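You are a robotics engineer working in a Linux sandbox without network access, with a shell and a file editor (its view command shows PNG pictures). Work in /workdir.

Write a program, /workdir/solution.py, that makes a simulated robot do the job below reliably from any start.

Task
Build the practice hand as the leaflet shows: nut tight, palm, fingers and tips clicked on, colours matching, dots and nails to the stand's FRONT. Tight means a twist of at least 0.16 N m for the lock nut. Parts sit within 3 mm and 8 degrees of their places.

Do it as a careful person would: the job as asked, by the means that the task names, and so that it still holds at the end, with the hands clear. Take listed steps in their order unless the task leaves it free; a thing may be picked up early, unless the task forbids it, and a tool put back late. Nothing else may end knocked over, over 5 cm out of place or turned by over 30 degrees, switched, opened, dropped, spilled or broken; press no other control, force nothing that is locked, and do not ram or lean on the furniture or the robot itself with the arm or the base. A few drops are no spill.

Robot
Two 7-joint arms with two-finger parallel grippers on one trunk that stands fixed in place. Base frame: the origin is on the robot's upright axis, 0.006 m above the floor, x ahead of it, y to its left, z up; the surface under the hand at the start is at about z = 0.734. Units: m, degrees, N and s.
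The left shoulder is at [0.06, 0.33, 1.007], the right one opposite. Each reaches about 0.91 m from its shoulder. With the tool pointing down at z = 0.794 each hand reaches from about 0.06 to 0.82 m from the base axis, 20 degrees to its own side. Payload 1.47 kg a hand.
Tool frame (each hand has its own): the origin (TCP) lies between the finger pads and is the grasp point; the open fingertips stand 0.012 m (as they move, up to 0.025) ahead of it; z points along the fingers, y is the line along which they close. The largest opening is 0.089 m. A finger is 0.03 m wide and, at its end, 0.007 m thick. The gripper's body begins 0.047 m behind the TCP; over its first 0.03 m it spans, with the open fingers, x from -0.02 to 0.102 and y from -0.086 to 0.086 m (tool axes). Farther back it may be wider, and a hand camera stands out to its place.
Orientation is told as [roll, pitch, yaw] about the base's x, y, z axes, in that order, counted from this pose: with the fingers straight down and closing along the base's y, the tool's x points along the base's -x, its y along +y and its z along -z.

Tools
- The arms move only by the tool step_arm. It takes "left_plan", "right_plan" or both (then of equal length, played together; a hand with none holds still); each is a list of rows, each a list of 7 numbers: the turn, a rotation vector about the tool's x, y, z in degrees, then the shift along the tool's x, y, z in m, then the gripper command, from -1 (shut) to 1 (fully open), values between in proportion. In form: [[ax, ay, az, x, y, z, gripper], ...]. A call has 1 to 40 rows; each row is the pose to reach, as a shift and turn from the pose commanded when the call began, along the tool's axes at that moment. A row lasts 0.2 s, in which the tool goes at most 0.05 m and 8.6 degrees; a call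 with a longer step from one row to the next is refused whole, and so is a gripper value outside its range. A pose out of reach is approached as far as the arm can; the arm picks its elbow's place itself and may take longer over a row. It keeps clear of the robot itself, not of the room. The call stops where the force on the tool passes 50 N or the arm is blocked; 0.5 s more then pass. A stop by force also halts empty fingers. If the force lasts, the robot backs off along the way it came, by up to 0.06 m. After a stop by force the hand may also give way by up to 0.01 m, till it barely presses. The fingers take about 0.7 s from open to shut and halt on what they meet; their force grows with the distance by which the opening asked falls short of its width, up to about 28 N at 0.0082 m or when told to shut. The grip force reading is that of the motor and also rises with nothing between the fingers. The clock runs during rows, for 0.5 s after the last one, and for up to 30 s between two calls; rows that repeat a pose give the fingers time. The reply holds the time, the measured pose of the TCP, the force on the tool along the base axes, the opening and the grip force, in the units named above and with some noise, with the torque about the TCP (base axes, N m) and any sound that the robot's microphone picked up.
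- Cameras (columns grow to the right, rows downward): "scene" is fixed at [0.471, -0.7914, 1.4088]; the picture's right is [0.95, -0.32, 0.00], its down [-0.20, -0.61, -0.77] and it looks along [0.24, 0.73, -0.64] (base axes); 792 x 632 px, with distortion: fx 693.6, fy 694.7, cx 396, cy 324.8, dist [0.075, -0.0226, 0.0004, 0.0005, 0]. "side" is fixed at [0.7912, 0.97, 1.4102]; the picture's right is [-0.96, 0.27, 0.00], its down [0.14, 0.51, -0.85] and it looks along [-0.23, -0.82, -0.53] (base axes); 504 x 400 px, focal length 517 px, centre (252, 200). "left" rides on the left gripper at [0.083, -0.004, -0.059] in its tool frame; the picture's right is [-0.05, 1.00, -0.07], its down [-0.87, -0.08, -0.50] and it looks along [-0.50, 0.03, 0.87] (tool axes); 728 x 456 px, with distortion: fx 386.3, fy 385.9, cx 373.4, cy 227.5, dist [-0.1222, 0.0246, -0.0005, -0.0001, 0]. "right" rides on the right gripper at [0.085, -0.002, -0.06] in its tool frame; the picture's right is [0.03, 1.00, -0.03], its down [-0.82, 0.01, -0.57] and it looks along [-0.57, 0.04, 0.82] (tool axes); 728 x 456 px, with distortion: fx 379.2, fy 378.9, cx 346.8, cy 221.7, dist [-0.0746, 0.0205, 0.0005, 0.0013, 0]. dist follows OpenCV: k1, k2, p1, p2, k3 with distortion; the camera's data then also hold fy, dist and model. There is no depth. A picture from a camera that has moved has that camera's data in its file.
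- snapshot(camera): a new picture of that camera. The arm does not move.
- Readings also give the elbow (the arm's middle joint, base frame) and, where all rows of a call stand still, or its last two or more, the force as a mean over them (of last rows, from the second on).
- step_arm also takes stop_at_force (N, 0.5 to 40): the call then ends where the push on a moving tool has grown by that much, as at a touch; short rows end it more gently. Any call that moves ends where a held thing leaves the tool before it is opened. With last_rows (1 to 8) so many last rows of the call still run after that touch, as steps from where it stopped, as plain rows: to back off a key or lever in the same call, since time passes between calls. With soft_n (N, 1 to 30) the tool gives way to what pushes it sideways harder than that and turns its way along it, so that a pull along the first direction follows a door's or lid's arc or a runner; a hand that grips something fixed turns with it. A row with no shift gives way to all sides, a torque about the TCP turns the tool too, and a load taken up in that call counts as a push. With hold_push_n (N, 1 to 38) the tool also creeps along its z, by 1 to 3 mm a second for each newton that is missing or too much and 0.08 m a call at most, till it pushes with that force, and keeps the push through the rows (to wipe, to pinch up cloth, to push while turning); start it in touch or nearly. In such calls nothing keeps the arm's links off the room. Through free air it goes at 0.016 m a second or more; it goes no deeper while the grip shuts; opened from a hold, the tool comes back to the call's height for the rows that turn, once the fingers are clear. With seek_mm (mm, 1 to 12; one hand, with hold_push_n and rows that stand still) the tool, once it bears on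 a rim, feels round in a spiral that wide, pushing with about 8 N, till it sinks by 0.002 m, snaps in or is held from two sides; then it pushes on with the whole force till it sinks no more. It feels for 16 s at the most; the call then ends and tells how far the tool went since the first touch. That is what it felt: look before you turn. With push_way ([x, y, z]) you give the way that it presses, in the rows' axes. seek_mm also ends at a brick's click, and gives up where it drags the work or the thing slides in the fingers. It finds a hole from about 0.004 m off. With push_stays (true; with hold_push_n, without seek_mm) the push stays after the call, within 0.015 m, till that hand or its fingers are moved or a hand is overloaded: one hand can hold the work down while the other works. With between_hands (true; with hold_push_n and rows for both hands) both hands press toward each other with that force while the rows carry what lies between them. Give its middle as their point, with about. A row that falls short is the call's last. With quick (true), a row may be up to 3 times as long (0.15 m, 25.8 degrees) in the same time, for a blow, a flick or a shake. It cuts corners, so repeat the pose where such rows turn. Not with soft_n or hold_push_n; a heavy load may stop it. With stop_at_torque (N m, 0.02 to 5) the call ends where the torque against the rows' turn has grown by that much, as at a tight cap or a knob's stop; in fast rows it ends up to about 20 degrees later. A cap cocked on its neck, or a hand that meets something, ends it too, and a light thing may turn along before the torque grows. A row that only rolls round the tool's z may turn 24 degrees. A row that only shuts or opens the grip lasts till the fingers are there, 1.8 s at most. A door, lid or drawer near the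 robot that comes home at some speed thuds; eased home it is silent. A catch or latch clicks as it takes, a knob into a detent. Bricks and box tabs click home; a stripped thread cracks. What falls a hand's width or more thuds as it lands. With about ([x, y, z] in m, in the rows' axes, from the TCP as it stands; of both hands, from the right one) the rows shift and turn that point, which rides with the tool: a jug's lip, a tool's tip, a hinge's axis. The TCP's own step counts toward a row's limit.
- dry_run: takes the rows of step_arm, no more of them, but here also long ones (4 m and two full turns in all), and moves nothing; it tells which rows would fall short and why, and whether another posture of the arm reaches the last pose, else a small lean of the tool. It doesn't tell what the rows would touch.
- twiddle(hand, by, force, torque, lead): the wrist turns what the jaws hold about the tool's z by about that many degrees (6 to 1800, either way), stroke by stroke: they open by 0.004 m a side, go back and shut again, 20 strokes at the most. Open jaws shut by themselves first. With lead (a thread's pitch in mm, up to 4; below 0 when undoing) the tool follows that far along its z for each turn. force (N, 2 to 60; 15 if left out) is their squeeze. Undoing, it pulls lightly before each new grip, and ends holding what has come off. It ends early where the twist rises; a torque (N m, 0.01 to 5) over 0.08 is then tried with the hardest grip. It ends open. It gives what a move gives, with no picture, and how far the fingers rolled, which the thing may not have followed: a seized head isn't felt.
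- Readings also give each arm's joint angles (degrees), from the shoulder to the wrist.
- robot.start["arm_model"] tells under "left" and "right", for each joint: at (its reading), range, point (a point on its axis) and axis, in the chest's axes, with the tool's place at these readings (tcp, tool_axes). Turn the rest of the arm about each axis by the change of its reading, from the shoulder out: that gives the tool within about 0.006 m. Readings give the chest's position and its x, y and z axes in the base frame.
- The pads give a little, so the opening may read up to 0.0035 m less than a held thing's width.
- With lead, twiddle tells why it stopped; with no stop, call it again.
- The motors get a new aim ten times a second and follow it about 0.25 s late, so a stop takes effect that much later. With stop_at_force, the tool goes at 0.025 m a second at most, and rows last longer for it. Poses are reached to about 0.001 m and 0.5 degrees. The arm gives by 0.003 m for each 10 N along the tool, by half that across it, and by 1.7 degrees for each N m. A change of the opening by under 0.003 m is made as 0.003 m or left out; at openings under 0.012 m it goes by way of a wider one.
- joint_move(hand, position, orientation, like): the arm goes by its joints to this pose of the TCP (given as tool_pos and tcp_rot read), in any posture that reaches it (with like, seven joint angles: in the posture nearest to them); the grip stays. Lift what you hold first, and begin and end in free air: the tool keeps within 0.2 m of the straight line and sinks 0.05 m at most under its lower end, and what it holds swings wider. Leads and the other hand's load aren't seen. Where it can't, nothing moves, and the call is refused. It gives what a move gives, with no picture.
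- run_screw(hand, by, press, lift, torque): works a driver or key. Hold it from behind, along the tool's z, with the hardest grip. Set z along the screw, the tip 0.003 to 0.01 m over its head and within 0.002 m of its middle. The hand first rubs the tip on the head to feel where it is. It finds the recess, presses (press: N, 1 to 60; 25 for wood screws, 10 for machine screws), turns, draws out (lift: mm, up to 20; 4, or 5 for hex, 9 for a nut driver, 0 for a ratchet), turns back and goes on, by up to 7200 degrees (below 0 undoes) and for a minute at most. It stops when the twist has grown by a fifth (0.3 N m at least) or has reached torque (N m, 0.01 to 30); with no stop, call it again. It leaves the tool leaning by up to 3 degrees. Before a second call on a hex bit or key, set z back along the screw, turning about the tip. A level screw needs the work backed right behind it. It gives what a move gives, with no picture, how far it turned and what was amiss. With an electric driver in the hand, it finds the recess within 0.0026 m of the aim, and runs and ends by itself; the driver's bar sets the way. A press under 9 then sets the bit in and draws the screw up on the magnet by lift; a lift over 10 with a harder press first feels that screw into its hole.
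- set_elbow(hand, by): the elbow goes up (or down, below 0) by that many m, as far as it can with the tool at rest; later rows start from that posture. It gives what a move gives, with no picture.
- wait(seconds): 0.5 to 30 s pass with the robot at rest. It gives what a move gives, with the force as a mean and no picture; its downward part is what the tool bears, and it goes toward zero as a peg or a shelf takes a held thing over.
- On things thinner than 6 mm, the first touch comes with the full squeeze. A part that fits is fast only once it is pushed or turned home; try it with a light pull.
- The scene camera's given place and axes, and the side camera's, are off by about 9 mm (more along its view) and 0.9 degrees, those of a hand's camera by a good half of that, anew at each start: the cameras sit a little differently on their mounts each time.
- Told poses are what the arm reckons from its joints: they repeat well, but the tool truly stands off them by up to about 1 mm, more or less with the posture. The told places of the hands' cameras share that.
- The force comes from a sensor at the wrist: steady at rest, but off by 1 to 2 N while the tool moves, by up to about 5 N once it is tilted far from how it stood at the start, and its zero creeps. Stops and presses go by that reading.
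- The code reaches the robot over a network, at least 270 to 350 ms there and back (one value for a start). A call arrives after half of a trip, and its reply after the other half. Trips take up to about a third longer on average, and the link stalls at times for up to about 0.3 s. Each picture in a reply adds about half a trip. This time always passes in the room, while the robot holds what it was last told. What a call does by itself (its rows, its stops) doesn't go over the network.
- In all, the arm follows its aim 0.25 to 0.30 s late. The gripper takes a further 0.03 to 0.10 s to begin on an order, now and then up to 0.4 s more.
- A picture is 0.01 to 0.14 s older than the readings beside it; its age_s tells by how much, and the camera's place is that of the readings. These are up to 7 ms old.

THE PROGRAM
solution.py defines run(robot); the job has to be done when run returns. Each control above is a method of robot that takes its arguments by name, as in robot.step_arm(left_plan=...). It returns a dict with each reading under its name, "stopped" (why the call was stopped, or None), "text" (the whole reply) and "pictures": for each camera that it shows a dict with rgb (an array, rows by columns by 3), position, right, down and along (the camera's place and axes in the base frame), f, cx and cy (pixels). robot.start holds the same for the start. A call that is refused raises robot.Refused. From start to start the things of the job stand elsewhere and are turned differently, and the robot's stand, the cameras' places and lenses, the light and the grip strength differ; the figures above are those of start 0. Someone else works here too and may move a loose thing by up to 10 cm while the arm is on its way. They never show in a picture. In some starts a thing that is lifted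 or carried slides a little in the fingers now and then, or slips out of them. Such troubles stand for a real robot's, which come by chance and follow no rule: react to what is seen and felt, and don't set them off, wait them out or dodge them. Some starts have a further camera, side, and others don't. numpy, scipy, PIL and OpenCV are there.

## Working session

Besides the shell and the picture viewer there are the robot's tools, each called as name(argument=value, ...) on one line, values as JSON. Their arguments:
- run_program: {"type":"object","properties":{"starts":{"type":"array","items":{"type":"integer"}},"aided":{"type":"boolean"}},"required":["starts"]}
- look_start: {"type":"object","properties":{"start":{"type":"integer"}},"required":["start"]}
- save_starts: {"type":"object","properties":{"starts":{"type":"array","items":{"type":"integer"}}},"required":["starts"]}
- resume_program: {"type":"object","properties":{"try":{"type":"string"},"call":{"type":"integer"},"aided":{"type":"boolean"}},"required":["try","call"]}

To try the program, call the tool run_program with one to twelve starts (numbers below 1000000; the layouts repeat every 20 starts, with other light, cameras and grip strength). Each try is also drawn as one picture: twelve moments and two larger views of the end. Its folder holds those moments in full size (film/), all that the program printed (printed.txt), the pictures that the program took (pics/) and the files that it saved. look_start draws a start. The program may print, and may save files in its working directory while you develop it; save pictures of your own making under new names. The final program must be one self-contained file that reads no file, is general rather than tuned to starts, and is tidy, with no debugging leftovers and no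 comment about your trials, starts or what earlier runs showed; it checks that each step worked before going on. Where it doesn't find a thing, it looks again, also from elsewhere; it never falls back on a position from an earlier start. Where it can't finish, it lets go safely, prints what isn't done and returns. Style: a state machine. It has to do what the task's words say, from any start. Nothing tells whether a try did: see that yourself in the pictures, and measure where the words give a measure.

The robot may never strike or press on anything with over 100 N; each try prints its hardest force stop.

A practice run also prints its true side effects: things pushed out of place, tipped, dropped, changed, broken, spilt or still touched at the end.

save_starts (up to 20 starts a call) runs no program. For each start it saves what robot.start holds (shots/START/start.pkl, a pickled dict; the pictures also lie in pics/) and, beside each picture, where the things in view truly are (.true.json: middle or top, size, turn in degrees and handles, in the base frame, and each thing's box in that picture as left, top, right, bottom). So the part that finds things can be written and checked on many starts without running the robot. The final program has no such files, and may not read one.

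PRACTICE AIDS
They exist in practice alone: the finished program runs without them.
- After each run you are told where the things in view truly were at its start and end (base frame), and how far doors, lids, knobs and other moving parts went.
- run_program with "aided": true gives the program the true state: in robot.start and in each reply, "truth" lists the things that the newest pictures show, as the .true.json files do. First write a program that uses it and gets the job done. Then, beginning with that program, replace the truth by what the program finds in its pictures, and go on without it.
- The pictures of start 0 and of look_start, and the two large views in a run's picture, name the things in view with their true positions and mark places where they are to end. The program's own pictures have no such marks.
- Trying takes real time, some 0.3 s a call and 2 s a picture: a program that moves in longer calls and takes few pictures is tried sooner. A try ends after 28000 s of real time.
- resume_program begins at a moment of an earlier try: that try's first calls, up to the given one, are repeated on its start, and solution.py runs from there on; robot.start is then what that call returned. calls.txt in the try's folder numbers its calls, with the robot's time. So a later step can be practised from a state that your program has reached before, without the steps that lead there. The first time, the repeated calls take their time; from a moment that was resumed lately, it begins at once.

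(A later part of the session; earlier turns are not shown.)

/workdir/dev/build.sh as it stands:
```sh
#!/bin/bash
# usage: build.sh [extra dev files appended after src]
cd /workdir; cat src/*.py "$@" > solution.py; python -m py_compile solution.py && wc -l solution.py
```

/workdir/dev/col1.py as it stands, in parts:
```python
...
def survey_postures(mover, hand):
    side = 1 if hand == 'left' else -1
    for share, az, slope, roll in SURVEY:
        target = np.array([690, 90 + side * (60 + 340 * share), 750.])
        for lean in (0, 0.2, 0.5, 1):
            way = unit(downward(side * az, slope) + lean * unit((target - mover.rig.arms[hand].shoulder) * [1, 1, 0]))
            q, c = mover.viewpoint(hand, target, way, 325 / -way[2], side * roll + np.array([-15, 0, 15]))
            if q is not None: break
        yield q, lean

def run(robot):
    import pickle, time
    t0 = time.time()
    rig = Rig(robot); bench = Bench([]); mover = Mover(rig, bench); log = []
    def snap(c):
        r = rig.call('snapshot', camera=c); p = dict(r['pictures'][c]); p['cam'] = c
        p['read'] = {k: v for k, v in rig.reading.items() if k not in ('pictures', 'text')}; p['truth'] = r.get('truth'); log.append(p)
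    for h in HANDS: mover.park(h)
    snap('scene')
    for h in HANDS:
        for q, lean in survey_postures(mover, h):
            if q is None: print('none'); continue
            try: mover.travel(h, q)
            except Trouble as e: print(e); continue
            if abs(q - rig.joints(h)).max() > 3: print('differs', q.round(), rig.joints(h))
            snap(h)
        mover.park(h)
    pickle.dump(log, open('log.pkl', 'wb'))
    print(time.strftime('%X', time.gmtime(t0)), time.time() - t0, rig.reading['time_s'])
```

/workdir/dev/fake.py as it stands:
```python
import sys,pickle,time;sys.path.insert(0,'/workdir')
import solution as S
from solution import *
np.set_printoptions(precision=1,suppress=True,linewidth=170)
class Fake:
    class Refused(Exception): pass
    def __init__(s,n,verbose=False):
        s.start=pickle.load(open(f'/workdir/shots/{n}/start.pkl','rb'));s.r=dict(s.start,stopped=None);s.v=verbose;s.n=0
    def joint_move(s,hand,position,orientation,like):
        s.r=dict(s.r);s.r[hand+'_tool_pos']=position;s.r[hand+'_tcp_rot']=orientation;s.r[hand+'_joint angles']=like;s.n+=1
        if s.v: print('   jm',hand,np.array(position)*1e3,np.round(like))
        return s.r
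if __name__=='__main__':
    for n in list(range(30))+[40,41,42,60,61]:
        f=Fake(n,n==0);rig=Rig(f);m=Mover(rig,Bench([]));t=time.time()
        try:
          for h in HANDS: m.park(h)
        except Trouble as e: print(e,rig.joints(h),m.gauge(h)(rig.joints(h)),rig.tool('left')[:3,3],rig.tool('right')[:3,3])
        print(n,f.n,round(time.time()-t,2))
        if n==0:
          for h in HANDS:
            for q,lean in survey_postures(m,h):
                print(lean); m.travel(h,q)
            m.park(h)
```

View /workdir/v/m.png

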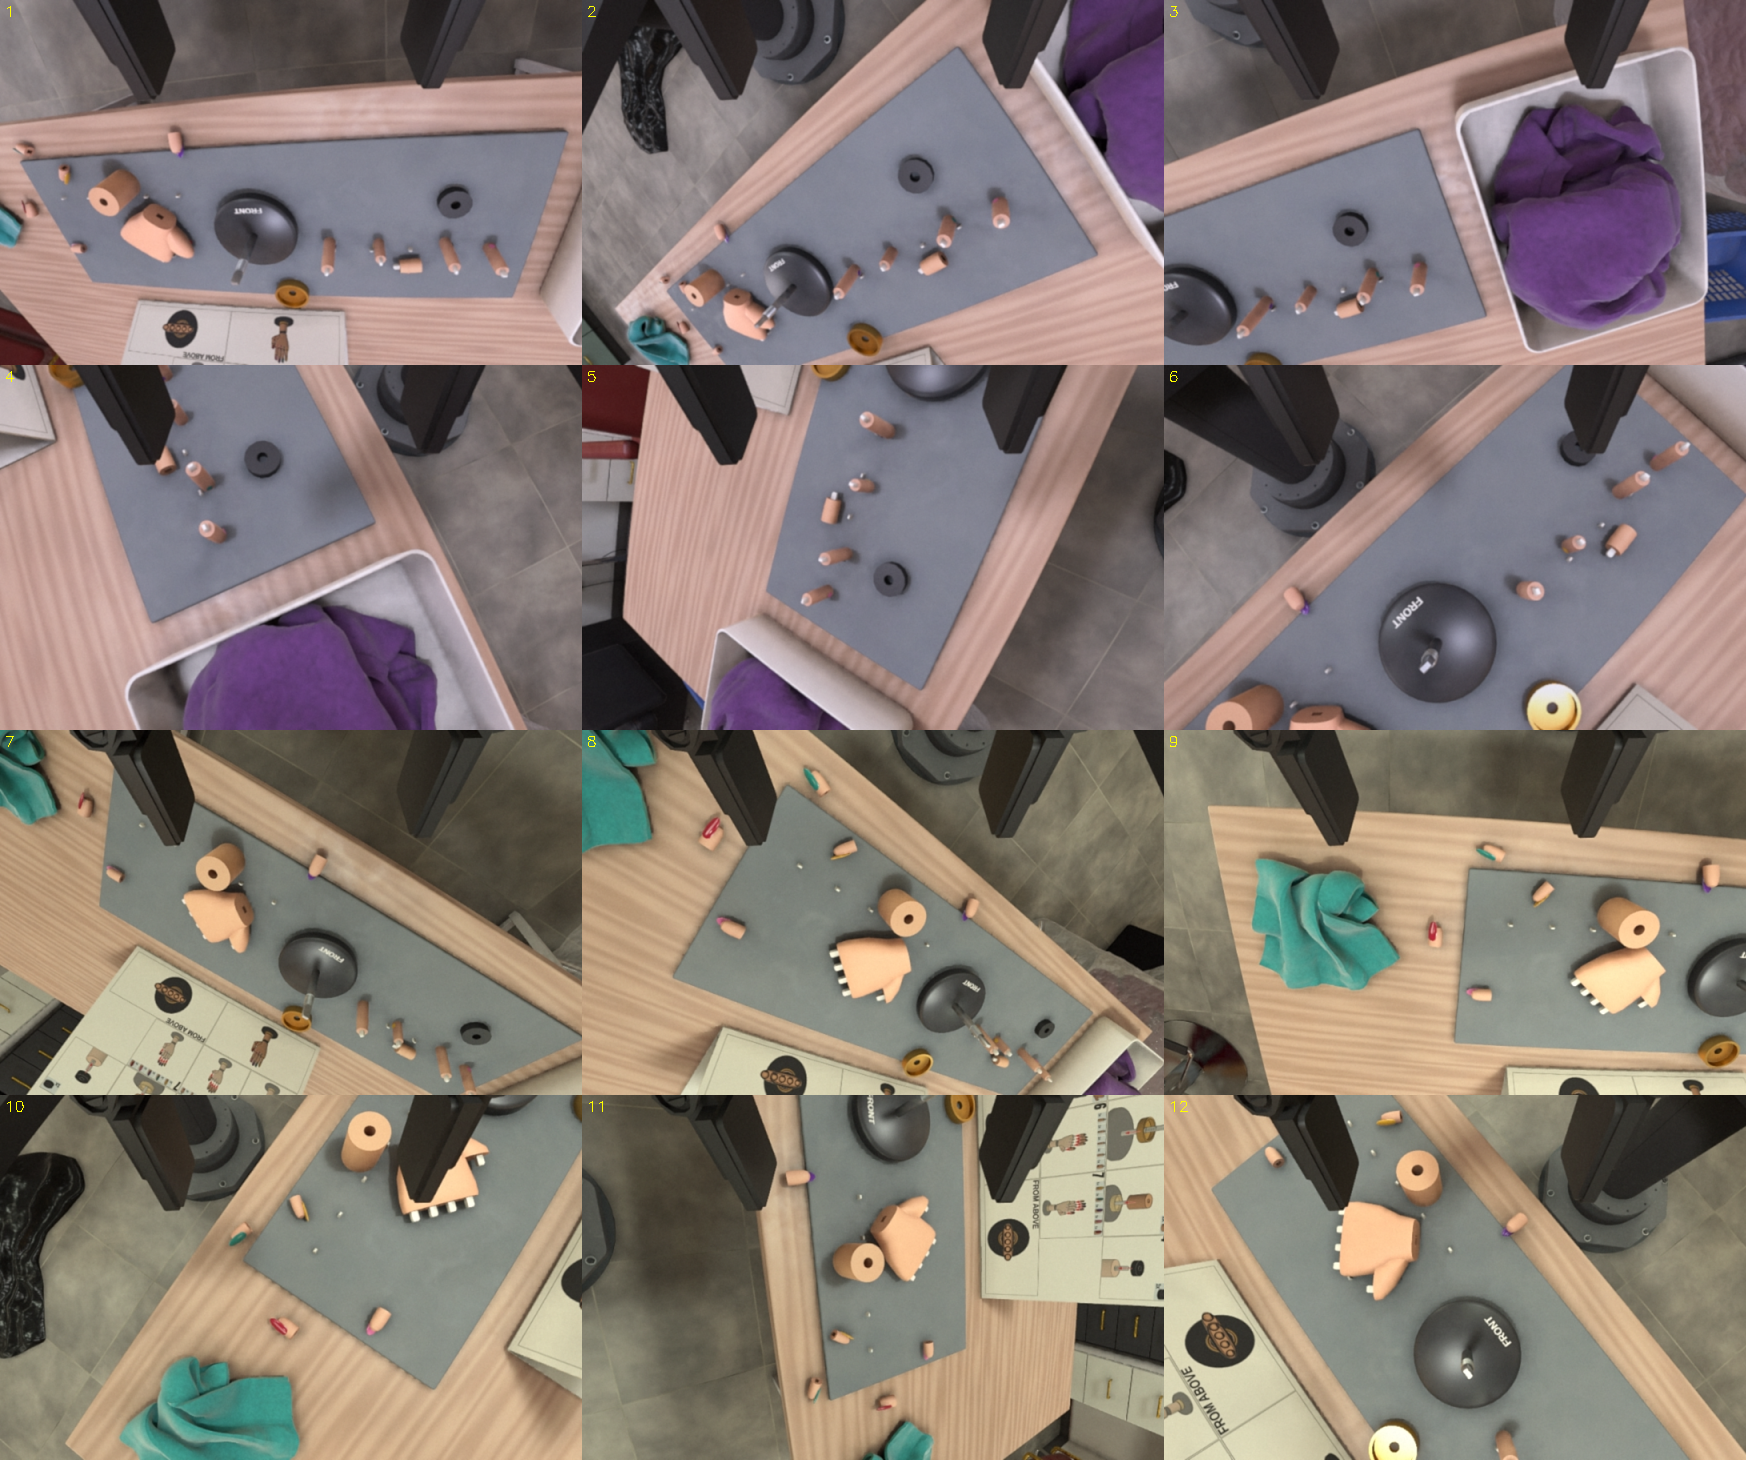

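```bash
cd /workdir && sed -i 's/(60 + 340 \* share)/(60 + 270 * share)/; s/> 3: print/> 10: print/' dev/col1.py && dev/build.sh dev/col1.py && python dev/fake.py | head -40 | grep -c jm
```

```text
763 solution.py
22
```

run_program(starts=[2,3,4,5,7,8,9,10,11,12,14,17], aided=true)

```text
start 2: the program ran to its end; ended at 65 s after 35 calls; force stops 0; side effects: none; picture: runs/007_start2/film.png
truly, at the start (base frame, m): wrist collar middle [0.623, 0.362, 0.754], turned -85.0 degrees; wrist sleeve middle [0.827, 0.026, 0.773], turned 8.0 degrees; lock nut middle [0.581, 0.464, 0.753], turned 24.0 degrees; practice palm middle [0.75, 0.026, 0.798], turned -85.0 degrees; practice thumb middle [0.786, 0.394, 0.757], turned -55.0 degrees; practice index finger middle [0.678, 0.54, 0.756], turned 104.0 degrees; practice middle finger middle [0.705, 0.321, 0.779], turned 19.0 degrees; practice ring finger middle [0.683, 0.484, 0.776], turned -153.0 degrees; practice little finger middle [0.686, 0.363, 0.769], turned -24.0 degrees; red nail fingertip middle [0.694, 0.018, 0.757], turned 79.0 degrees; pink nail fingertip middle [0.695, -0.127, 0.755], turned 168.0 degrees; purple nail fingertip middle [0.558, 0.107, 0.756], turned 50.0 degrees; teal nail fingertip middle [0.661, -0.049, 0.755], turned -61.0 degrees; yellow nail fingertip middle [0.655, 0.02, 0.754], turned 98.0 degrees; practice hand stand middle [0.674, 0.194, 0.801], turned -85.0 degrees; practice hand board middle [0.684, 0.194, 0.747], turned -85.0 degrees
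truly, at the end (base frame, m): wrist collar middle [0.623, 0.362, 0.754], turned -85.0 degrees; wrist sleeve middle [0.827, 0.026, 0.773], turned 8.0 degrees; lock nut middle [0.581, 0.464, 0.753], turned 24.0 degrees; practice palm middle [0.75, 0.026, 0.798], turned -85.0 degrees; practice thumb middle [0.786, 0.394, 0.757], turned -55.0 degrees; practice index finger middle [0.678, 0.54, 0.756], turned 104.0 degrees; practice middle finger middle [0.705, 0.321, 0.779], turned 19.0 degrees; practice ring finger middle [0.683, 0.484, 0.776], turned -153.0 degrees; practice little finger middle [0.686, 0.363, 0.769], turned -24.0 degrees; red nail fingertip middle [0.694, 0.018, 0.757], turned 79.0 degrees; pink nail fingertip middle [0.695, -0.127, 0.755], turned 168.0 degrees; purple nail fingertip middle [0.558, 0.107, 0.756], turned 50.0 degrees; teal nail fingertip middle [0.661, -0.049, 0.755], turned -61.0 degrees; yellow nail fingertip middle [0.655, 0.02, 0.754], turned 98.0 degrees; guest towel middle [0.674, -0.389, 0.76], its own corners [[0.625, -0.345, 0.742], [0.69, -0.402, 0.745], [0.761, -0.481, 0.745], [0.715, -0.279, 0.745]], 35% lying open; practice hand stand middle [0.674, 0.194, 0.801], turned -85.0 degrees
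07:27:39 55.225390672683716 65.0

start 3: the program ran to its end; ended at 63 s after 35 calls; force stops 0; side effects: none; picture: runs/007_start3/film.png
truly, at the start (base frame, m): wrist collar middle [0.523, 0.268, 0.745], turned -135.0 degrees; wrist sleeve middle [0.712, -0.279, 0.768], turned -12.0 degrees; lock nut middle [0.603, 0.334, 0.748], turned 132.0 degrees; practice palm middle [0.765, -0.107, 0.793], turned -86.0 degrees; practice thumb middle [0.682, 0.325, 0.752], turned 31.0 degrees; practice index finger middle [0.703, 0.384, 0.769], turned -57.0 degrees; practice middle finger middle [0.723, 0.188, 0.774], turned 128.0 degrees; practice ring finger middle [0.714, 0.339, 0.771], turned -62.0 degrees; practice little finger middle [0.711, 0.226, 0.763], turned -58.0 degrees; red nail fingertip middle [0.553, -0.149, 0.743], turned -89.0 degrees; pink nail fingertip middle [0.744, -0.32, 0.75], turned 113.0 degrees; purple nail fingertip middle [0.588, -0.085, 0.75], turned 165.0 degrees; teal nail fingertip middle [0.606, -0.343, 0.747], turned -149.0 degrees; yellow nail fingertip middle [0.843, -0.081, 0.749], turned 85.0 degrees; staff t-shirt middle [0.672, 0.61, 0.784], its own corners (two of the hem, then the upper outer ends) [[0.708, 0.712, 0.74], [0.692, 0.679, 0.739], [0.625, 0.704, 0.769], [0.64, 0.705, 0.742]], the middle of its top edge [0.654, 0.55, 0.816], 12% lying open; wash tub middle [0.666, 0.607, 0.774], turned 4.0 degrees
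truly, at the end (base frame, m): wrist collar middle [0.523, 0.268, 0.745], turned -135.0 degrees; wrist sleeve middle [0.712, -0.279, 0.768], turned -12.0 degrees; lock nut middle [0.603, 0.334, 0.748], turned 132.0 degrees; practice palm middle [0.765, -0.107, 0.793], turned -86.0 degrees; practice thumb middle [0.682, 0.325, 0.752], turned 31.0 degrees; practice index finger middle [0.703, 0.384, 0.769], turned -57.0 degrees; practice middle finger middle [0.723, 0.188, 0.774], turned 128.0 degrees; practice ring finger middle [0.714, 0.339, 0.771], turned -62.0 degrees; practice little finger middle [0.711, 0.226, 0.763], turned -58.0 degrees; red nail fingertip middle [0.553, -0.149, 0.743], turned -89.0 degrees; pink nail fingertip middle [0.744, -0.32, 0.75], turned 113.0 degrees; purple nail fingertip middle [0.588, -0.085, 0.75], turned 165.0 degrees; teal nail fingertip middle [0.606, -0.343, 0.747], turned -149.0 degrees; yellow nail fingertip middle [0.843, -0.081, 0.749], turned 85.0 degrees; guest towel middle [0.679, -0.52, 0.755], its own corners [[0.631, -0.475, 0.737], [0.695, -0.534, 0.74], [0.764, -0.614, 0.74], [0.723, -0.411, 0.739]], 35% lying open; staff t-shirt middle [0.672, 0.61, 0.784], its own corners (two of the hem, then the upper outer ends) [[0.708, 0.712, 0.74], [0.692, 0.679, 0.739], [0.625, 0.704, 0.769], [0.64, 0.705, 0.742]], the middle of its top edge [0.654, 0.55, 0.816], 12% lying open
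07:27:21 53.66386032104492 63.3

start 4: the program ran to its end; ended at 65 s after 35 calls; force stops 0; side effects: none; picture: runs/007_start4/film.png
truly, at the start (base frame, m): wrist collar middle [0.582, 0.078, 0.764], turned 89.0 degrees; wrist sleeve middle [0.657, -0.312, 0.783], turned -139.0 degrees; lock nut middle [0.647, 0.334, 0.763], turned 98.0 degrees; practice palm middle [0.704, -0.14, 0.772], turned -27.0 degrees; practice thumb middle [0.79, 0.288, 0.767], turned 127.0 degrees; practice index finger middle [0.762, 0.389, 0.785], turned 173.0 degrees; practice middle finger middle [0.753, 0.191, 0.766], turned 111.0 degrees; practice ring finger middle [0.746, 0.332, 0.786], turned -73.0 degrees; practice little finger middle [0.741, 0.22, 0.779], turned 2.0 degrees; red nail fingertip middle [0.573, -0.152, 0.767], turned -155.0 degrees; pink nail fingertip middle [0.601, -0.293, 0.765], turned 84.0 degrees; purple nail fingertip middle [0.578, -0.016, 0.766], turned 11.0 degrees; teal nail fingertip middle [0.583, -0.196, 0.765], turned -134.0 degrees; yellow nail fingertip middle [0.78, -0.108, 0.764], turned 138.0 degrees; staff t-shirt middle [0.752, 0.608, 0.799], its own corners (two of the hem, then the upper outer ends) [[0.801, 0.704, 0.755], [0.78, 0.673, 0.755], [0.718, 0.707, 0.784], [0.733, 0.706, 0.757]], the middle of its top edge [0.726, 0.551, 0.832], 12% lying open; wash tub middle [0.745, 0.605, 0.789], turned -4.0 degrees
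truly, at the end (base frame, m): wrist collar middle [0.582, 0.078, 0.764], turned 89.0 degrees; wrist sleeve middle [0.657, -0.312, 0.783], turned -139.0 degrees; lock nut middle [0.647, 0.334, 0.763], turned 98.0 degrees; practice palm middle [0.704, -0.14, 0.772], turned -27.0 degrees; practice thumb middle [0.79, 0.288, 0.767], turned 127.0 degrees; practice index finger middle [0.762, 0.389, 0.785], turned 173.0 degrees; practice middle finger middle [0.753, 0.191, 0.766], turned 111.0 degrees; practice ring finger middle [0.746, 0.332, 0.786], turned -73.0 degrees; practice little finger middle [0.741, 0.22, 0.779], turned 2.0 degrees; red nail fingertip middle [0.573, -0.152, 0.767], turned -155.0 degrees; pink nail fingertip middle [0.601, -0.293, 0.765], turned 84.0 degrees; purple nail fingertip middle [0.578, -0.016, 0.766], turned 11.0 degrees; teal nail fingertip middle [0.583, -0.196, 0.765], turned -134.0 degrees; yellow nail fingertip middle [0.78, -0.108, 0.764], turned 138.0 degrees; guest towel middle [0.612, -0.514, 0.77], its own corners [[0.571, -0.463, 0.752], [0.627, -0.529, 0.756], [0.684, -0.618, 0.755], [0.67, -0.411, 0.755]], 35% lying open
07:26:59 55.27952337265015 65.0

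start 5: the program ran to its end; ended at 65 s after 35 calls; force stops 0; side effects: none; picture: runs/007_start5/film.png
truly, at the start (base frame, m): wrist collar middle [0.535, 0.234, 0.755], turned -74.0 degrees; wrist sleeve middle [0.741, -0.242, 0.777], turned -115.0 degrees; lock nut middle [0.593, 0.38, 0.757], turned 112.0 degrees; practice palm middle [0.766, -0.038, 0.802], turned -85.0 degrees; practice thumb middle [0.658, 0.305, 0.761], turned -60.0 degrees; practice index finger middle [0.687, 0.464, 0.779], turned -135.0 degrees; practice middle finger middle [0.717, 0.259, 0.76], turned 123.0 degrees; practice ring finger middle [0.687, 0.41, 0.76], turned -178.0 degrees; practice little finger middle [0.705, 0.291, 0.773], turned 41.0 degrees; red nail fingertip middle [0.611, -0.082, 0.76], turned 1.0 degrees; pink nail fingertip middle [0.6, -0.185, 0.759], turned 94.0 degrees; purple nail fingertip middle [0.634, -0.023, 0.759], turned -110.0 degrees; teal nail fingertip middle [0.612, -0.29, 0.751], turned 46.0 degrees; yellow nail fingertip middle [0.554, -0.072, 0.75], turned 119.0 degrees; staff t-shirt middle [0.655, 0.677, 0.793], its own corners (two of the hem, then the upper outer ends) [[0.689, 0.78, 0.749], [0.673, 0.746, 0.749], [0.606, 0.77, 0.778], [0.621, 0.771, 0.751]], the middle of its top edge [0.639, 0.617, 0.826], 12% lying open
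truly, at the end (base frame, m): wrist collar middle [0.535, 0.234, 0.755], turned -74.0 degrees; wrist sleeve middle [0.741, -0.242, 0.777], turned -115.0 degrees; lock nut middle [0.593, 0.38, 0.757], turned 112.0 degrees; practice palm middle [0.766, -0.038, 0.802], turned -85.0 degrees; practice thumb middle [0.658, 0.305, 0.761], turned -60.0 degrees; practice index finger middle [0.687, 0.464, 0.779], turned -135.0 degrees; practice middle finger middle [0.717, 0.259, 0.76], turned 123.0 degrees; practice ring finger middle [0.687, 0.41, 0.76], turned -178.0 degrees; practice little finger middle [0.705, 0.291, 0.773], turned 41.0 degrees; red nail fingertip middle [0.611, -0.082, 0.76], turned 1.0 degrees; pink nail fingertip middle [0.6, -0.185, 0.759], turned 94.0 degrees; purple nail fingertip middle [0.634, -0.023, 0.759], turned -110.0 degrees; teal nail fingertip middle [0.612, -0.29, 0.751], turned 46.0 degrees; yellow nail fingertip middle [0.554, -0.072, 0.75], turned 119.0 degrees; guest towel middle [0.69, -0.453, 0.764], its own corners [[0.642, -0.409, 0.746], [0.707, -0.466, 0.749], [0.778, -0.545, 0.749], [0.732, -0.342, 0.748]], 35% lying open
07:27:25 55.53091907501221 65.1

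start 7: the program ran to its end; ended at 62 s after 35 calls; force stops 0; side effects: none; picture: runs/007_start7/film.png
truly, at the start (base frame, m): wrist collar middle [0.555, 0.314, 0.755], turned -12.0 degrees; wrist sleeve middle [0.711, -0.167, 0.778], turned -32.0 degrees; lock nut middle [0.645, 0.337, 0.758], turned -28.0 degrees; practice palm middle [0.79, -0.147, 0.769], turned -131.0 degrees; practice thumb middle [0.594, 0.192, 0.762], turned 112.0 degrees; practice index finger middle [0.731, 0.387, 0.76], turned -46.0 degrees; practice middle finger middle [0.75, 0.148, 0.784], turned -7.0 degrees; practice ring finger middle [0.733, 0.33, 0.781], turned 33.0 degrees; practice little finger middle [0.747, 0.232, 0.759], turned -77.0 degrees; red nail fingertip middle [0.597, -0.242, 0.757], turned 70.0 degrees; pink nail fingertip middle [0.666, -0.371, 0.752], turned 22.0 degrees; purple nail fingertip middle [0.709, -0.084, 0.76], turned -161.0 degrees; teal nail fingertip middle [0.657, -0.152, 0.76], turned -73.0 degrees; yellow nail fingertip middle [0.73, -0.331, 0.759], turned -110.0 degrees
truly, at the end (base frame, m): wrist collar middle [0.555, 0.314, 0.755], turned -12.0 degrees; wrist sleeve middle [0.711, -0.167, 0.778], turned -32.0 degrees; lock nut middle [0.645, 0.337, 0.758], turned -28.0 degrees; practice palm middle [0.79, -0.147, 0.769], turned -131.0 degrees; practice thumb middle [0.594, 0.192, 0.762], turned 112.0 degrees; practice index finger middle [0.731, 0.387, 0.76], turned -46.0 degrees; practice middle finger middle [0.75, 0.148, 0.784], turned -7.0 degrees; practice ring finger middle [0.733, 0.33, 0.781], turned 33.0 degrees; practice little finger middle [0.747, 0.232, 0.759], turned -77.0 degrees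; red nail fingertip middle [0.597, -0.242, 0.757], turned 70.0 degrees; pink nail fingertip middle [0.666, -0.371, 0.752], turned 22.0 degrees; purple nail fingertip middle [0.709, -0.084, 0.76], turned -161.0 degrees; teal nail fingertip middle [0.657, -0.152, 0.76], turned -73.0 degrees; yellow nail fingertip middle [0.73, -0.331, 0.759], turned -110.0 degrees; guest towel middle [0.701, -0.535, 0.765], its own corners [[0.654, -0.49, 0.746], [0.717, -0.549, 0.75], [0.785, -0.63, 0.749], [0.746, -0.426, 0.749]], 35% lying open; staff t-shirt middle [0.707, 0.596, 0.793], its own corners (two of the hem, then the upper outer ends) [[0.745, 0.697, 0.749], [0.728, 0.664, 0.749], [0.662, 0.69, 0.779], [0.677, 0.691, 0.752]], the middle of its top edge [0.689, 0.536, 0.826], 12% lying open
07:27:02 52.92467641830444 62.0

start 8: the program ran to its end; ended at 63 s after 35 calls; force stops 0; side effects: none; picture: runs/007_start8/film.png
truly, at the start (base frame, m): wrist collar middle [0.628, 0.309, 0.764], turned -75.0 degrees; wrist sleeve middle [0.725, -0.216, 0.783], turned -177.0 degrees; lock nut middle [0.58, 0.377, 0.763], turned 125.0 degrees; practice palm middle [0.713, -0.032, 0.773], turned -12.0 degrees; practice thumb middle [0.739, 0.33, 0.767], turned 106.0 degrees; practice index finger middle [0.674, 0.446, 0.784], turned 49.0 degrees; practice middle finger middle [0.708, 0.258, 0.765], turned -86.0 degrees; practice ring finger middle [0.687, 0.403, 0.786], turned 69.0 degrees; practice little finger middle [0.698, 0.293, 0.778], turned -59.0 degrees; red nail fingertip middle [0.679, -0.156, 0.766], turned 19.0 degrees; pink nail fingertip middle [0.587, -0.083, 0.765], turned -40.0 degrees; purple nail fingertip middle [0.559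, 0.04, 0.765], turned -114.0 degrees; teal nail fingertip middle [0.841, -0.071, 0.765], turned 158.0 degrees; yellow nail fingertip middle [0.706, -0.272, 0.76], turned -74.0 degrees; staff t-shirt middle [0.637, 0.672, 0.798], its own corners (two of the hem, then the upper outer ends) [[0.67, 0.775, 0.754], [0.654, 0.741, 0.754], [0.587, 0.765, 0.784], [0.602, 0.766, 0.756]], the middle of its top edge [0.621, 0.612, 0.831], 12% lying open; wash tub middle [0.631, 0.668, 0.789], turned 6.0 degrees
truly, at the end (base frame, m): wrist collar middle [0.628, 0.309, 0.764], turned -75.0 degrees; wrist sleeve middle [0.725, -0.216, 0.783], turned -177.0 degrees; lock nut middle [0.58, 0.377, 0.763], turned 125.0 degrees; practice palm middle [0.713, -0.032, 0.773], turned -12.0 degrees; practice thumb middle [0.739, 0.33, 0.767], turned 106.0 degrees; practice index finger middle [0.674, 0.446, 0.784], turned 49.0 degrees; practice middle finger middle [0.708, 0.258, 0.765], turned -86.0 degrees; practice ring finger middle [0.687, 0.403, 0.786], turned 69.0 degrees; practice little finger middle [0.698, 0.293, 0.778], turned -59.0 degrees; red nail fingertip middle [0.679, -0.156, 0.766], turned 19.0 degrees; pink nail fingertip middle [0.587, -0.083, 0.765], turned -40.0 degrees; purple nail fingertip middle [0.559, 0.04, 0.765], turned -114.0 degrees; teal nail fingertip middle [0.841, -0.071, 0.765], turned 158.0 degrees; yellow nail fingertip middle [0.706, -0.272, 0.76], turned -74.0 degrees; guest towel middle [0.678, -0.458, 0.769], its own corners [[0.63, -0.414, 0.751], [0.695, -0.47, 0.755], [0.767, -0.549, 0.754], [0.719, -0.347, 0.754]], 35% lying open; staff t-shirt middle [0.637, 0.672, 0.798], its own corners (two of the hem, then the upper outer ends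) [[0.67, 0.775, 0.754], [0.654, 0.741, 0.754], [0.587, 0.765, 0.784], [0.602, 0.766, 0.756]], the middle of its top edge [0.621, 0.612, 0.831], 12% lying open
07:27:03 53.60131216049194 63.2

start 9: the program ran to its end; ended at 69 s after 35 calls; force stops 0; side effects: none; picture: runs/007_start9/film.png
truly, at the start (base frame, m): wrist collar middle [0.825, 0.133, 0.756], turned -3.0 degrees; wrist sleeve middle [0.601, -0.093, 0.775], turned 42.0 degrees; lock nut middle [0.602, 0.425, 0.755], turned -85.0 degrees; practice palm middle [0.773, -0.011, 0.8], turned -102.0 degrees; practice thumb middle [0.59, 0.138, 0.759], turned -140.0 degrees; practice index finger middle [0.716, 0.461, 0.757], turned -78.0 degrees; practice middle finger middle [0.726, 0.28, 0.781], turned -7.0 degrees; practice ring finger middle [0.738, 0.41, 0.757], turned -93.0 degrees; practice little finger middle [0.741, 0.348, 0.756], turned 112.0 degrees; red nail fingertip middle [0.648, -0.149, 0.758], turned 138.0 degrees; pink nail fingertip middle [0.6, -0.038, 0.757], turned 37.0 degrees; purple nail fingertip middle [0.603, 0.017, 0.757], turned 127.0 degrees; teal nail fingertip middle [0.656, -0.26, 0.749], turned 13.0 degrees; yellow nail fingertip middle [0.715, -0.036, 0.756], turned 124.0 degrees
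truly, at the end (base frame, m): wrist collar middle [0.825, 0.133, 0.756], turned -3.0 degrees; wrist sleeve middle [0.601, -0.093, 0.775], turned 42.0 degrees; lock nut middle [0.602, 0.425, 0.755], turned -85.0 degrees; practice palm middle [0.773, -0.011, 0.8], turned -102.0 degrees; practice thumb middle [0.59, 0.138, 0.759], turned -140.0 degrees; practice index finger middle [0.716, 0.461, 0.757], turned -78.0 degrees; practice middle finger middle [0.726, 0.28, 0.781], turned -7.0 degrees; practice ring finger middle [0.738, 0.41, 0.757], turned -93.0 degrees; practice little finger middle [0.741, 0.348, 0.756], turned 112.0 degrees; red nail fingertip middle [0.648, -0.149, 0.758], turned 138.0 degrees; pink nail fingertip middle [0.6, -0.038, 0.757], turned 37.0 degrees; purple nail fingertip middle [0.603, 0.017, 0.757], turned 127.0 degrees; teal nail fingertip middle [0.656, -0.26, 0.749], turned 13.0 degrees; yellow nail fingertip middle [0.715, -0.036, 0.756], turned 124.0 degrees; guest towel middle [0.7, -0.427, 0.762], its own corners [[0.652, -0.383, 0.743], [0.716, -0.44, 0.747], [0.787, -0.519, 0.746], [0.742, -0.317, 0.746]], 35% lying open
07:27:25 57.618093490600586 68.7

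start 10: the program ran to its end; ended at 67 s after 35 calls; force stops 0; side effects: none; picture: runs/007_start10/film.png
truly, at the start (base frame, m): wrist collar middle [0.574, 0.066, 0.75], turned -43.0 degrees; wrist sleeve middle [0.529, -0.137, 0.765], turned -139.0 degrees; lock nut middle [0.637, 0.325, 0.749], turned 75.0 degrees; practice palm middle [0.766, -0.149, 0.76], turned 100.0 degrees; practice thumb middle [0.793, 0.217, 0.753], turned 153.0 degrees; practice index finger middle [0.746, 0.385, 0.771], turned 20.0 degrees; practice middle finger middle [0.718, 0.152, 0.775], turned -6.0 degrees; practice ring finger middle [0.744, 0.327, 0.772], turned -140.0 degrees; practice little finger middle [0.722, 0.228, 0.765], turned 140.0 degrees; red nail fingertip middle [0.7, -0.226, 0.753], turned -175.0 degrees; pink nail fingertip middle [0.696, -0.299, 0.751], turned -121.0 degrees; purple nail fingertip middle [0.725, -0.043, 0.751], turned 6.0 degrees; teal nail fingertip middle [0.567, -0.347, 0.748], turned -165.0 degrees; yellow nail fingertip middle [0.632, -0.224, 0.75], turned 86.0 degrees; staff t-shirt middle [0.712, 0.599, 0.785], its own corners (two of the hem, then the upper outer ends) [[0.756, 0.698, 0.741], [0.737, 0.666, 0.741], [0.673, 0.697, 0.77], [0.688, 0.696, 0.743]], the middle of its top edge [0.689, 0.541, 0.818], 12% lying open; wash tub middle [0.706, 0.596, 0.775], turned -1.0 degrees
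truly, at the end (base frame, m): wrist collar middle [0.574, 0.066, 0.75], turned -43.0 degrees; wrist sleeve middle [0.529, -0.137, 0.765], turned -139.0 degrees; lock nut middle [0.637, 0.325, 0.749], turned 75.0 degrees; practice palm middle [0.766, -0.149, 0.76], turned 100.0 degrees; practice thumb middle [0.793, 0.217, 0.753], turned 153.0 degrees; practice index finger middle [0.746, 0.385, 0.771], turned 20.0 degrees; practice middle finger middle [0.718, 0.152, 0.775], turned -6.0 degrees; practice ring finger middle [0.744, 0.327, 0.772], turned -140.0 degrees; practice little finger middle [0.722, 0.228, 0.765], turned 140.0 degrees; red nail fingertip middle [0.7, -0.226, 0.753], turned -175.0 degrees; pink nail fingertip middle [0.696, -0.299, 0.751], turned -121.0 degrees; purple nail fingertip middle [0.725, -0.043, 0.751], turned 6.0 degrees; teal nail fingertip middle [0.567, -0.347, 0.748], turned -165.0 degrees; yellow nail fingertip middle [0.632, -0.224, 0.75], turned 86.0 degrees; guest towel middle [0.624, -0.528, 0.756], its own corners [[0.58, -0.48, 0.738], [0.639, -0.543, 0.741], [0.701, -0.629, 0.741], [0.677, -0.423, 0.74]], 35% lying open
07:27:49 56.57957315444946 67.1

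start 11: the program ran to its end; ended at 65 s after 35 calls; force stops 0; side effects: none; picture: runs/007_start11/film.png
truly, at the start (base frame, m): wrist collar middle [0.846, 0.173, 0.75], turned 61.0 degrees; wrist sleeve middle [0.685, -0.352, 0.764], turned 135.0 degrees; lock nut middle [0.661, 0.335, 0.749], turned 103.0 degrees; practice palm middle [0.745, -0.114, 0.794], turned -93.0 degrees; practice thumb middle [0.821, 0.108, 0.753], turned 160.0 degrees; practice index finger middle [0.755, 0.39, 0.77], turned -111.0 degrees; practice middle finger middle [0.753, 0.169, 0.775], turned -143.0 degrees; practice ring finger middle [0.762, 0.312, 0.751], turned -134.0 degrees; practice little finger middle [0.749, 0.238, 0.764], turned -89.0 degrees; red nail fingertip middle [0.563, -0.149, 0.752], turned 153.0 degrees; pink nail fingertip middle [0.531, -0.31, 0.746], turned 58.0 degrees; purple nail fingertip middle [0.581, -0.026, 0.751], turned -151.0 degrees; teal nail fingertip middle [0.582, -0.314, 0.75], turned -39.0 degrees; yellow nail fingertip middle [0.675, -0.22, 0.749], turned -148.0 degrees; guest towel middle [0.608, -0.513, 0.755], its own corners [[0.567, -0.462, 0.737], [0.623, -0.528, 0.741], [0.681, -0.617, 0.74], [0.666, -0.41, 0.74]], 35% lying open; practice hand stand middle [0.696, 0.063, 0.797], turned -93.0 degrees
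truly, at the end (base frame, m): wrist collar middle [0.846, 0.173, 0.75], turned 61.0 degrees; wrist sleeve middle [0.685, -0.352, 0.764], turned 135.0 degrees; lock nut middle [0.661, 0.335, 0.749], turned 103.0 degrees; practice palm middle [0.745, -0.114, 0.794], turned -93.0 degrees; practice thumb middle [0.821, 0.108, 0.753], turned 160.0 degrees; practice index finger middle [0.755, 0.39, 0.77], turned -111.0 degrees; practice middle finger middle [0.753, 0.169, 0.775], turned -143.0 degrees; practice ring finger middle [0.762, 0.312, 0.751], turned -134.0 degrees; practice little finger middle [0.749, 0.238, 0.764], turned -89.0 degrees; red nail fingertip middle [0.563, -0.149, 0.752], turned 153.0 degrees; pink nail fingertip middle [0.531, -0.31, 0.746], turned 58.0 degrees; purple nail fingertip middle [0.581, -0.026, 0.751], turned -151.0 degrees; teal nail fingertip middle [0.582, -0.314, 0.75], turned -39.0 degrees; yellow nail fingertip middle [0.675, -0.22, 0.749], turned -148.0 degrees; guest towel middle [0.608, -0.513, 0.755], its own corners [[0.567, -0.462, 0.737], [0.623, -0.528, 0.741], [0.681, -0.617, 0.74], [0.666, -0.41, 0.74]], 35% lying open
07:27:25 55.27179193496704 64.9

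start 12: the program ran to its end; ended at 67 s after 35 calls; force stops 0; side effects: none; picture: runs/007_start12/film.png
truly, at the start (base frame, m): wrist collar middle [0.605, 0.253, 0.757], turned -102.0 degrees; wrist sleeve middle [0.69, -0.309, 0.776], turned 3.0 degrees; lock nut middle [0.615, 0.344, 0.756], turned 32.0 degrees; practice palm middle [0.73, -0.087, 0.767], turned 102.0 degrees; practice thumb middle [0.744, 0.34, 0.76], turned 84.0 degrees; practice index finger middle [0.694, 0.423, 0.777], turned -17.0 degrees; practice middle finger middle [0.723, 0.205, 0.758], turned 7.0 degrees; practice ring finger middle [0.704, 0.365, 0.779], turned 11.0 degrees; practice little finger middle [0.71, 0.294, 0.757], turned -51.0 degrees; red nail fingertip middle [0.663, -0.382, 0.751], turned -135.0 degrees; pink nail fingertip middle [0.592, -0.229, 0.758], turned 160.0 degrees; purple nail fingertip middle [0.547, -0.073, 0.75], turned 101.0 degrees; teal nail fingertip middle [0.817, -0.13, 0.757], turned 139.0 degrees; yellow nail fingertip middle [0.655, -0.115, 0.756], turned 60.0 degrees; staff t-shirt middle [0.639, 0.626, 0.791], its own corners (two of the hem, then the upper outer ends) [[0.671, 0.729, 0.747], [0.656, 0.695, 0.747], [0.588, 0.718, 0.776], [0.603, 0.719, 0.749]], the middle of its top edge [0.624, 0.565, 0.824], 12% lying open; wash tub middle [0.633, 0.622, 0.782], turned 6.0 degrees
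truly, at the end (base frame, m): wrist collar middle [0.605, 0.253, 0.757], turned -102.0 degrees; wrist sleeve middle [0.69, -0.309, 0.776], turned 3.0 degrees; lock nut middle [0.615, 0.344, 0.756], turned 32.0 degrees; practice palm middle [0.73, -0.087, 0.767], turned 102.0 degrees; practice thumb middle [0.744, 0.34, 0.76], turned 84.0 degrees; practice index finger middle [0.694, 0.423, 0.777], turned -17.0 degrees; practice middle finger middle [0.723, 0.205, 0.758], turned 7.0 degrees; practice ring finger middle [0.704, 0.365, 0.779], turned 11.0 degrees; practice little finger middle [0.71, 0.294, 0.757], turned -51.0 degrees; red nail fingertip middle [0.663, -0.382, 0.751], turned -135.0 degrees; pink nail fingertip middle [0.592, -0.229, 0.758], turned 160.0 degrees; purple nail fingertip middle [0.547, -0.073, 0.75], turned 101.0 degrees; teal nail fingertip middle [0.817, -0.13, 0.757], turned 139.0 degrees; yellow nail fingertip middle [0.655, -0.115, 0.756], turned 60.0 degrees; guest towel middle [0.694, -0.503, 0.762], its own corners [[0.645, -0.461, 0.744], [0.711, -0.516, 0.748], [0.784, -0.594, 0.747], [0.734, -0.392, 0.747]], 35% lying open; staff t-shirt middle [0.639, 0.626, 0.791], its own corners (two of the hem, then the upper outer ends) [[0.671, 0.729, 0.747], [0.656, 0.695, 0.747], [0.588, 0.718, 0.776], [0.603, 0.719, 0.749]], the middle of its top edge [0.624, 0.565, 0.824], 12% lying open
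07:27:48 57.058008432388306 67.2

start 14: the program ran to its end; ended at 69 s after 35 calls; force stops 0; side effects: none; picture: runs/007_start14/film.png
truly, at the start (base frame, m): wrist collar middle [0.554, 0.291, 0.751], turned 134.0 degrees; wrist sleeve middle [0.557, -0.143, 0.762], turned 9.0 degrees; lock nut middle [0.609, 0.408, 0.75], turned -57.0 degrees; practice palm middle [0.763, -0.012, 0.795], turned -85.0 degrees; practice thumb middle [0.758, 0.453, 0.754], turned -89.0 degrees; practice index finger middle [0.702, 0.489, 0.772], turned -106.0 degrees; practice middle finger middle [0.719, 0.296, 0.753], turned 95.0 degrees; practice ring finger middle [0.708, 0.446, 0.773], turned 7.0 degrees; practice little finger middle [0.727, 0.329, 0.766], turned -6.0 degrees; red nail fingertip middle [0.607, -0.106, 0.754], turned -75.0 degrees; pink nail fingertip middle [0.742, -0.208, 0.752], turned -128.0 degrees; purple nail fingertip middle [0.696, 0.054, 0.753], turned 103.0 degrees; teal nail fingertip middle [0.812, -0.023, 0.752], turned -104.0 degrees; yellow nail fingertip middle [0.605, -0.014, 0.751], turned -62.0 degrees; practice hand stand middle [0.689, 0.157, 0.798], turned -85.0 degrees; practice hand board middle [0.699, 0.158, 0.744], turned -85.0 degrees
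truly, at the end (base frame, m): wrist collar middle [0.554, 0.291, 0.751], turned 134.0 degrees; wrist sleeve middle [0.557, -0.143, 0.762], turned 9.0 degrees; lock nut middle [0.609, 0.408, 0.75], turned -57.0 degrees; practice palm middle [0.763, -0.012, 0.795], turned -85.0 degrees; practice thumb middle [0.758, 0.453, 0.754], turned -89.0 degrees; practice index finger middle [0.702, 0.489, 0.772], turned -106.0 degrees; practice middle finger middle [0.719, 0.296, 0.753], turned 95.0 degrees; practice ring finger middle [0.708, 0.446, 0.773], turned 7.0 degrees; practice little finger middle [0.727, 0.329, 0.766], turned -6.0 degrees; red nail fingertip middle [0.607, -0.106, 0.754], turned -75.0 degrees; pink nail fingertip middle [0.742, -0.208, 0.752], turned -128.0 degrees; purple nail fingertip middle [0.696, 0.054, 0.753], turned 103.0 degrees; teal nail fingertip middle [0.812, -0.023, 0.752], turned -104.0 degrees; yellow nail fingertip middle [0.605, -0.014, 0.751], turned -62.0 degrees; guest towel middle [0.683, -0.426, 0.757], its own corners [[0.635, -0.382, 0.739], [0.7, -0.439, 0.742], [0.77, -0.519, 0.742], [0.726, -0.316, 0.742]], 35% lying open
07:27:45 56.36288237571716 68.3

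start 17: the program ran to its end; ended at 63 s after 35 calls; force stops 0; side effects: none; picture: runs/007_start17/film.png
truly, at the start (base frame, m): wrist collar middle [0.587, 0.327, 0.752], turned -48.0 degrees; wrist sleeve middle [0.607, -0.118, 0.771], turned -77.0 degrees; lock nut middle [0.614, 0.421, 0.751], turned 70.0 degrees; practice palm middle [0.737, -0.012, 0.762], turned 170.0 degrees; practice thumb middle [0.792, 0.308, 0.755], turned -14.0 degrees; practice index finger middle [0.729, 0.485, 0.773], turned 122.0 degrees; practice middle finger middle [0.737, 0.278, 0.777], turned 6.0 degrees; practice ring finger middle [0.711, 0.429, 0.774], turned 101.0 degrees; practice little finger middle [0.706, 0.346, 0.753], turned -83.0 degrees; red nail fingertip middle [0.737, -0.306, 0.746], turned -143.0 degrees; pink nail fingertip middle [0.711, -0.183, 0.753], turned 156.0 degrees; purple nail fingertip middle [0.597, 0.038, 0.753], turned -48.0 degrees; teal nail fingertip middle [0.668, -0.109, 0.753], turned 87.0 degrees; yellow nail fingertip middle [0.554, -0.077, 0.744], turned 180.0 degrees; practice hand stand middle [0.701, 0.151, 0.799], turned -86.0 degrees
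truly, at the end (base frame, m): wrist collar middle [0.587, 0.327, 0.752], turned -48.0 degrees; wrist sleeve middle [0.607, -0.118, 0.771], turned -77.0 degrees; lock nut middle [0.614, 0.421, 0.751], turned 70.0 degrees; practice palm middle [0.737, -0.012, 0.762], turned 170.0 degrees; practice thumb middle [0.792, 0.308, 0.755], turned -14.0 degrees; practice index finger middle [0.729, 0.485, 0.773], turned 122.0 degrees; practice middle finger middle [0.737, 0.278, 0.777], turned 6.0 degrees; practice ring finger middle [0.711, 0.429, 0.774], turned 101.0 degrees; practice little finger middle [0.706, 0.346, 0.753], turned -83.0 degrees; red nail fingertip middle [0.737, -0.306, 0.746], turned -143.0 degrees; pink nail fingertip middle [0.711, -0.183, 0.753], turned 156.0 degrees; purple nail fingertip middle [0.597, 0.038, 0.753], turned -48.0 degrees; teal nail fingertip middle [0.668, -0.109, 0.753], turned 87.0 degrees; yellow nail fingertip middle [0.554, -0.077, 0.744], turned 180.0 degrees; guest towel middle [0.689, -0.432, 0.758], its own corners [[0.641, -0.387, 0.74], [0.705, -0.445, 0.743], [0.774, -0.526, 0.743], [0.733, -0.322, 0.74]], 35% lying open
07:27:03 55.41957902908325 63.3
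```

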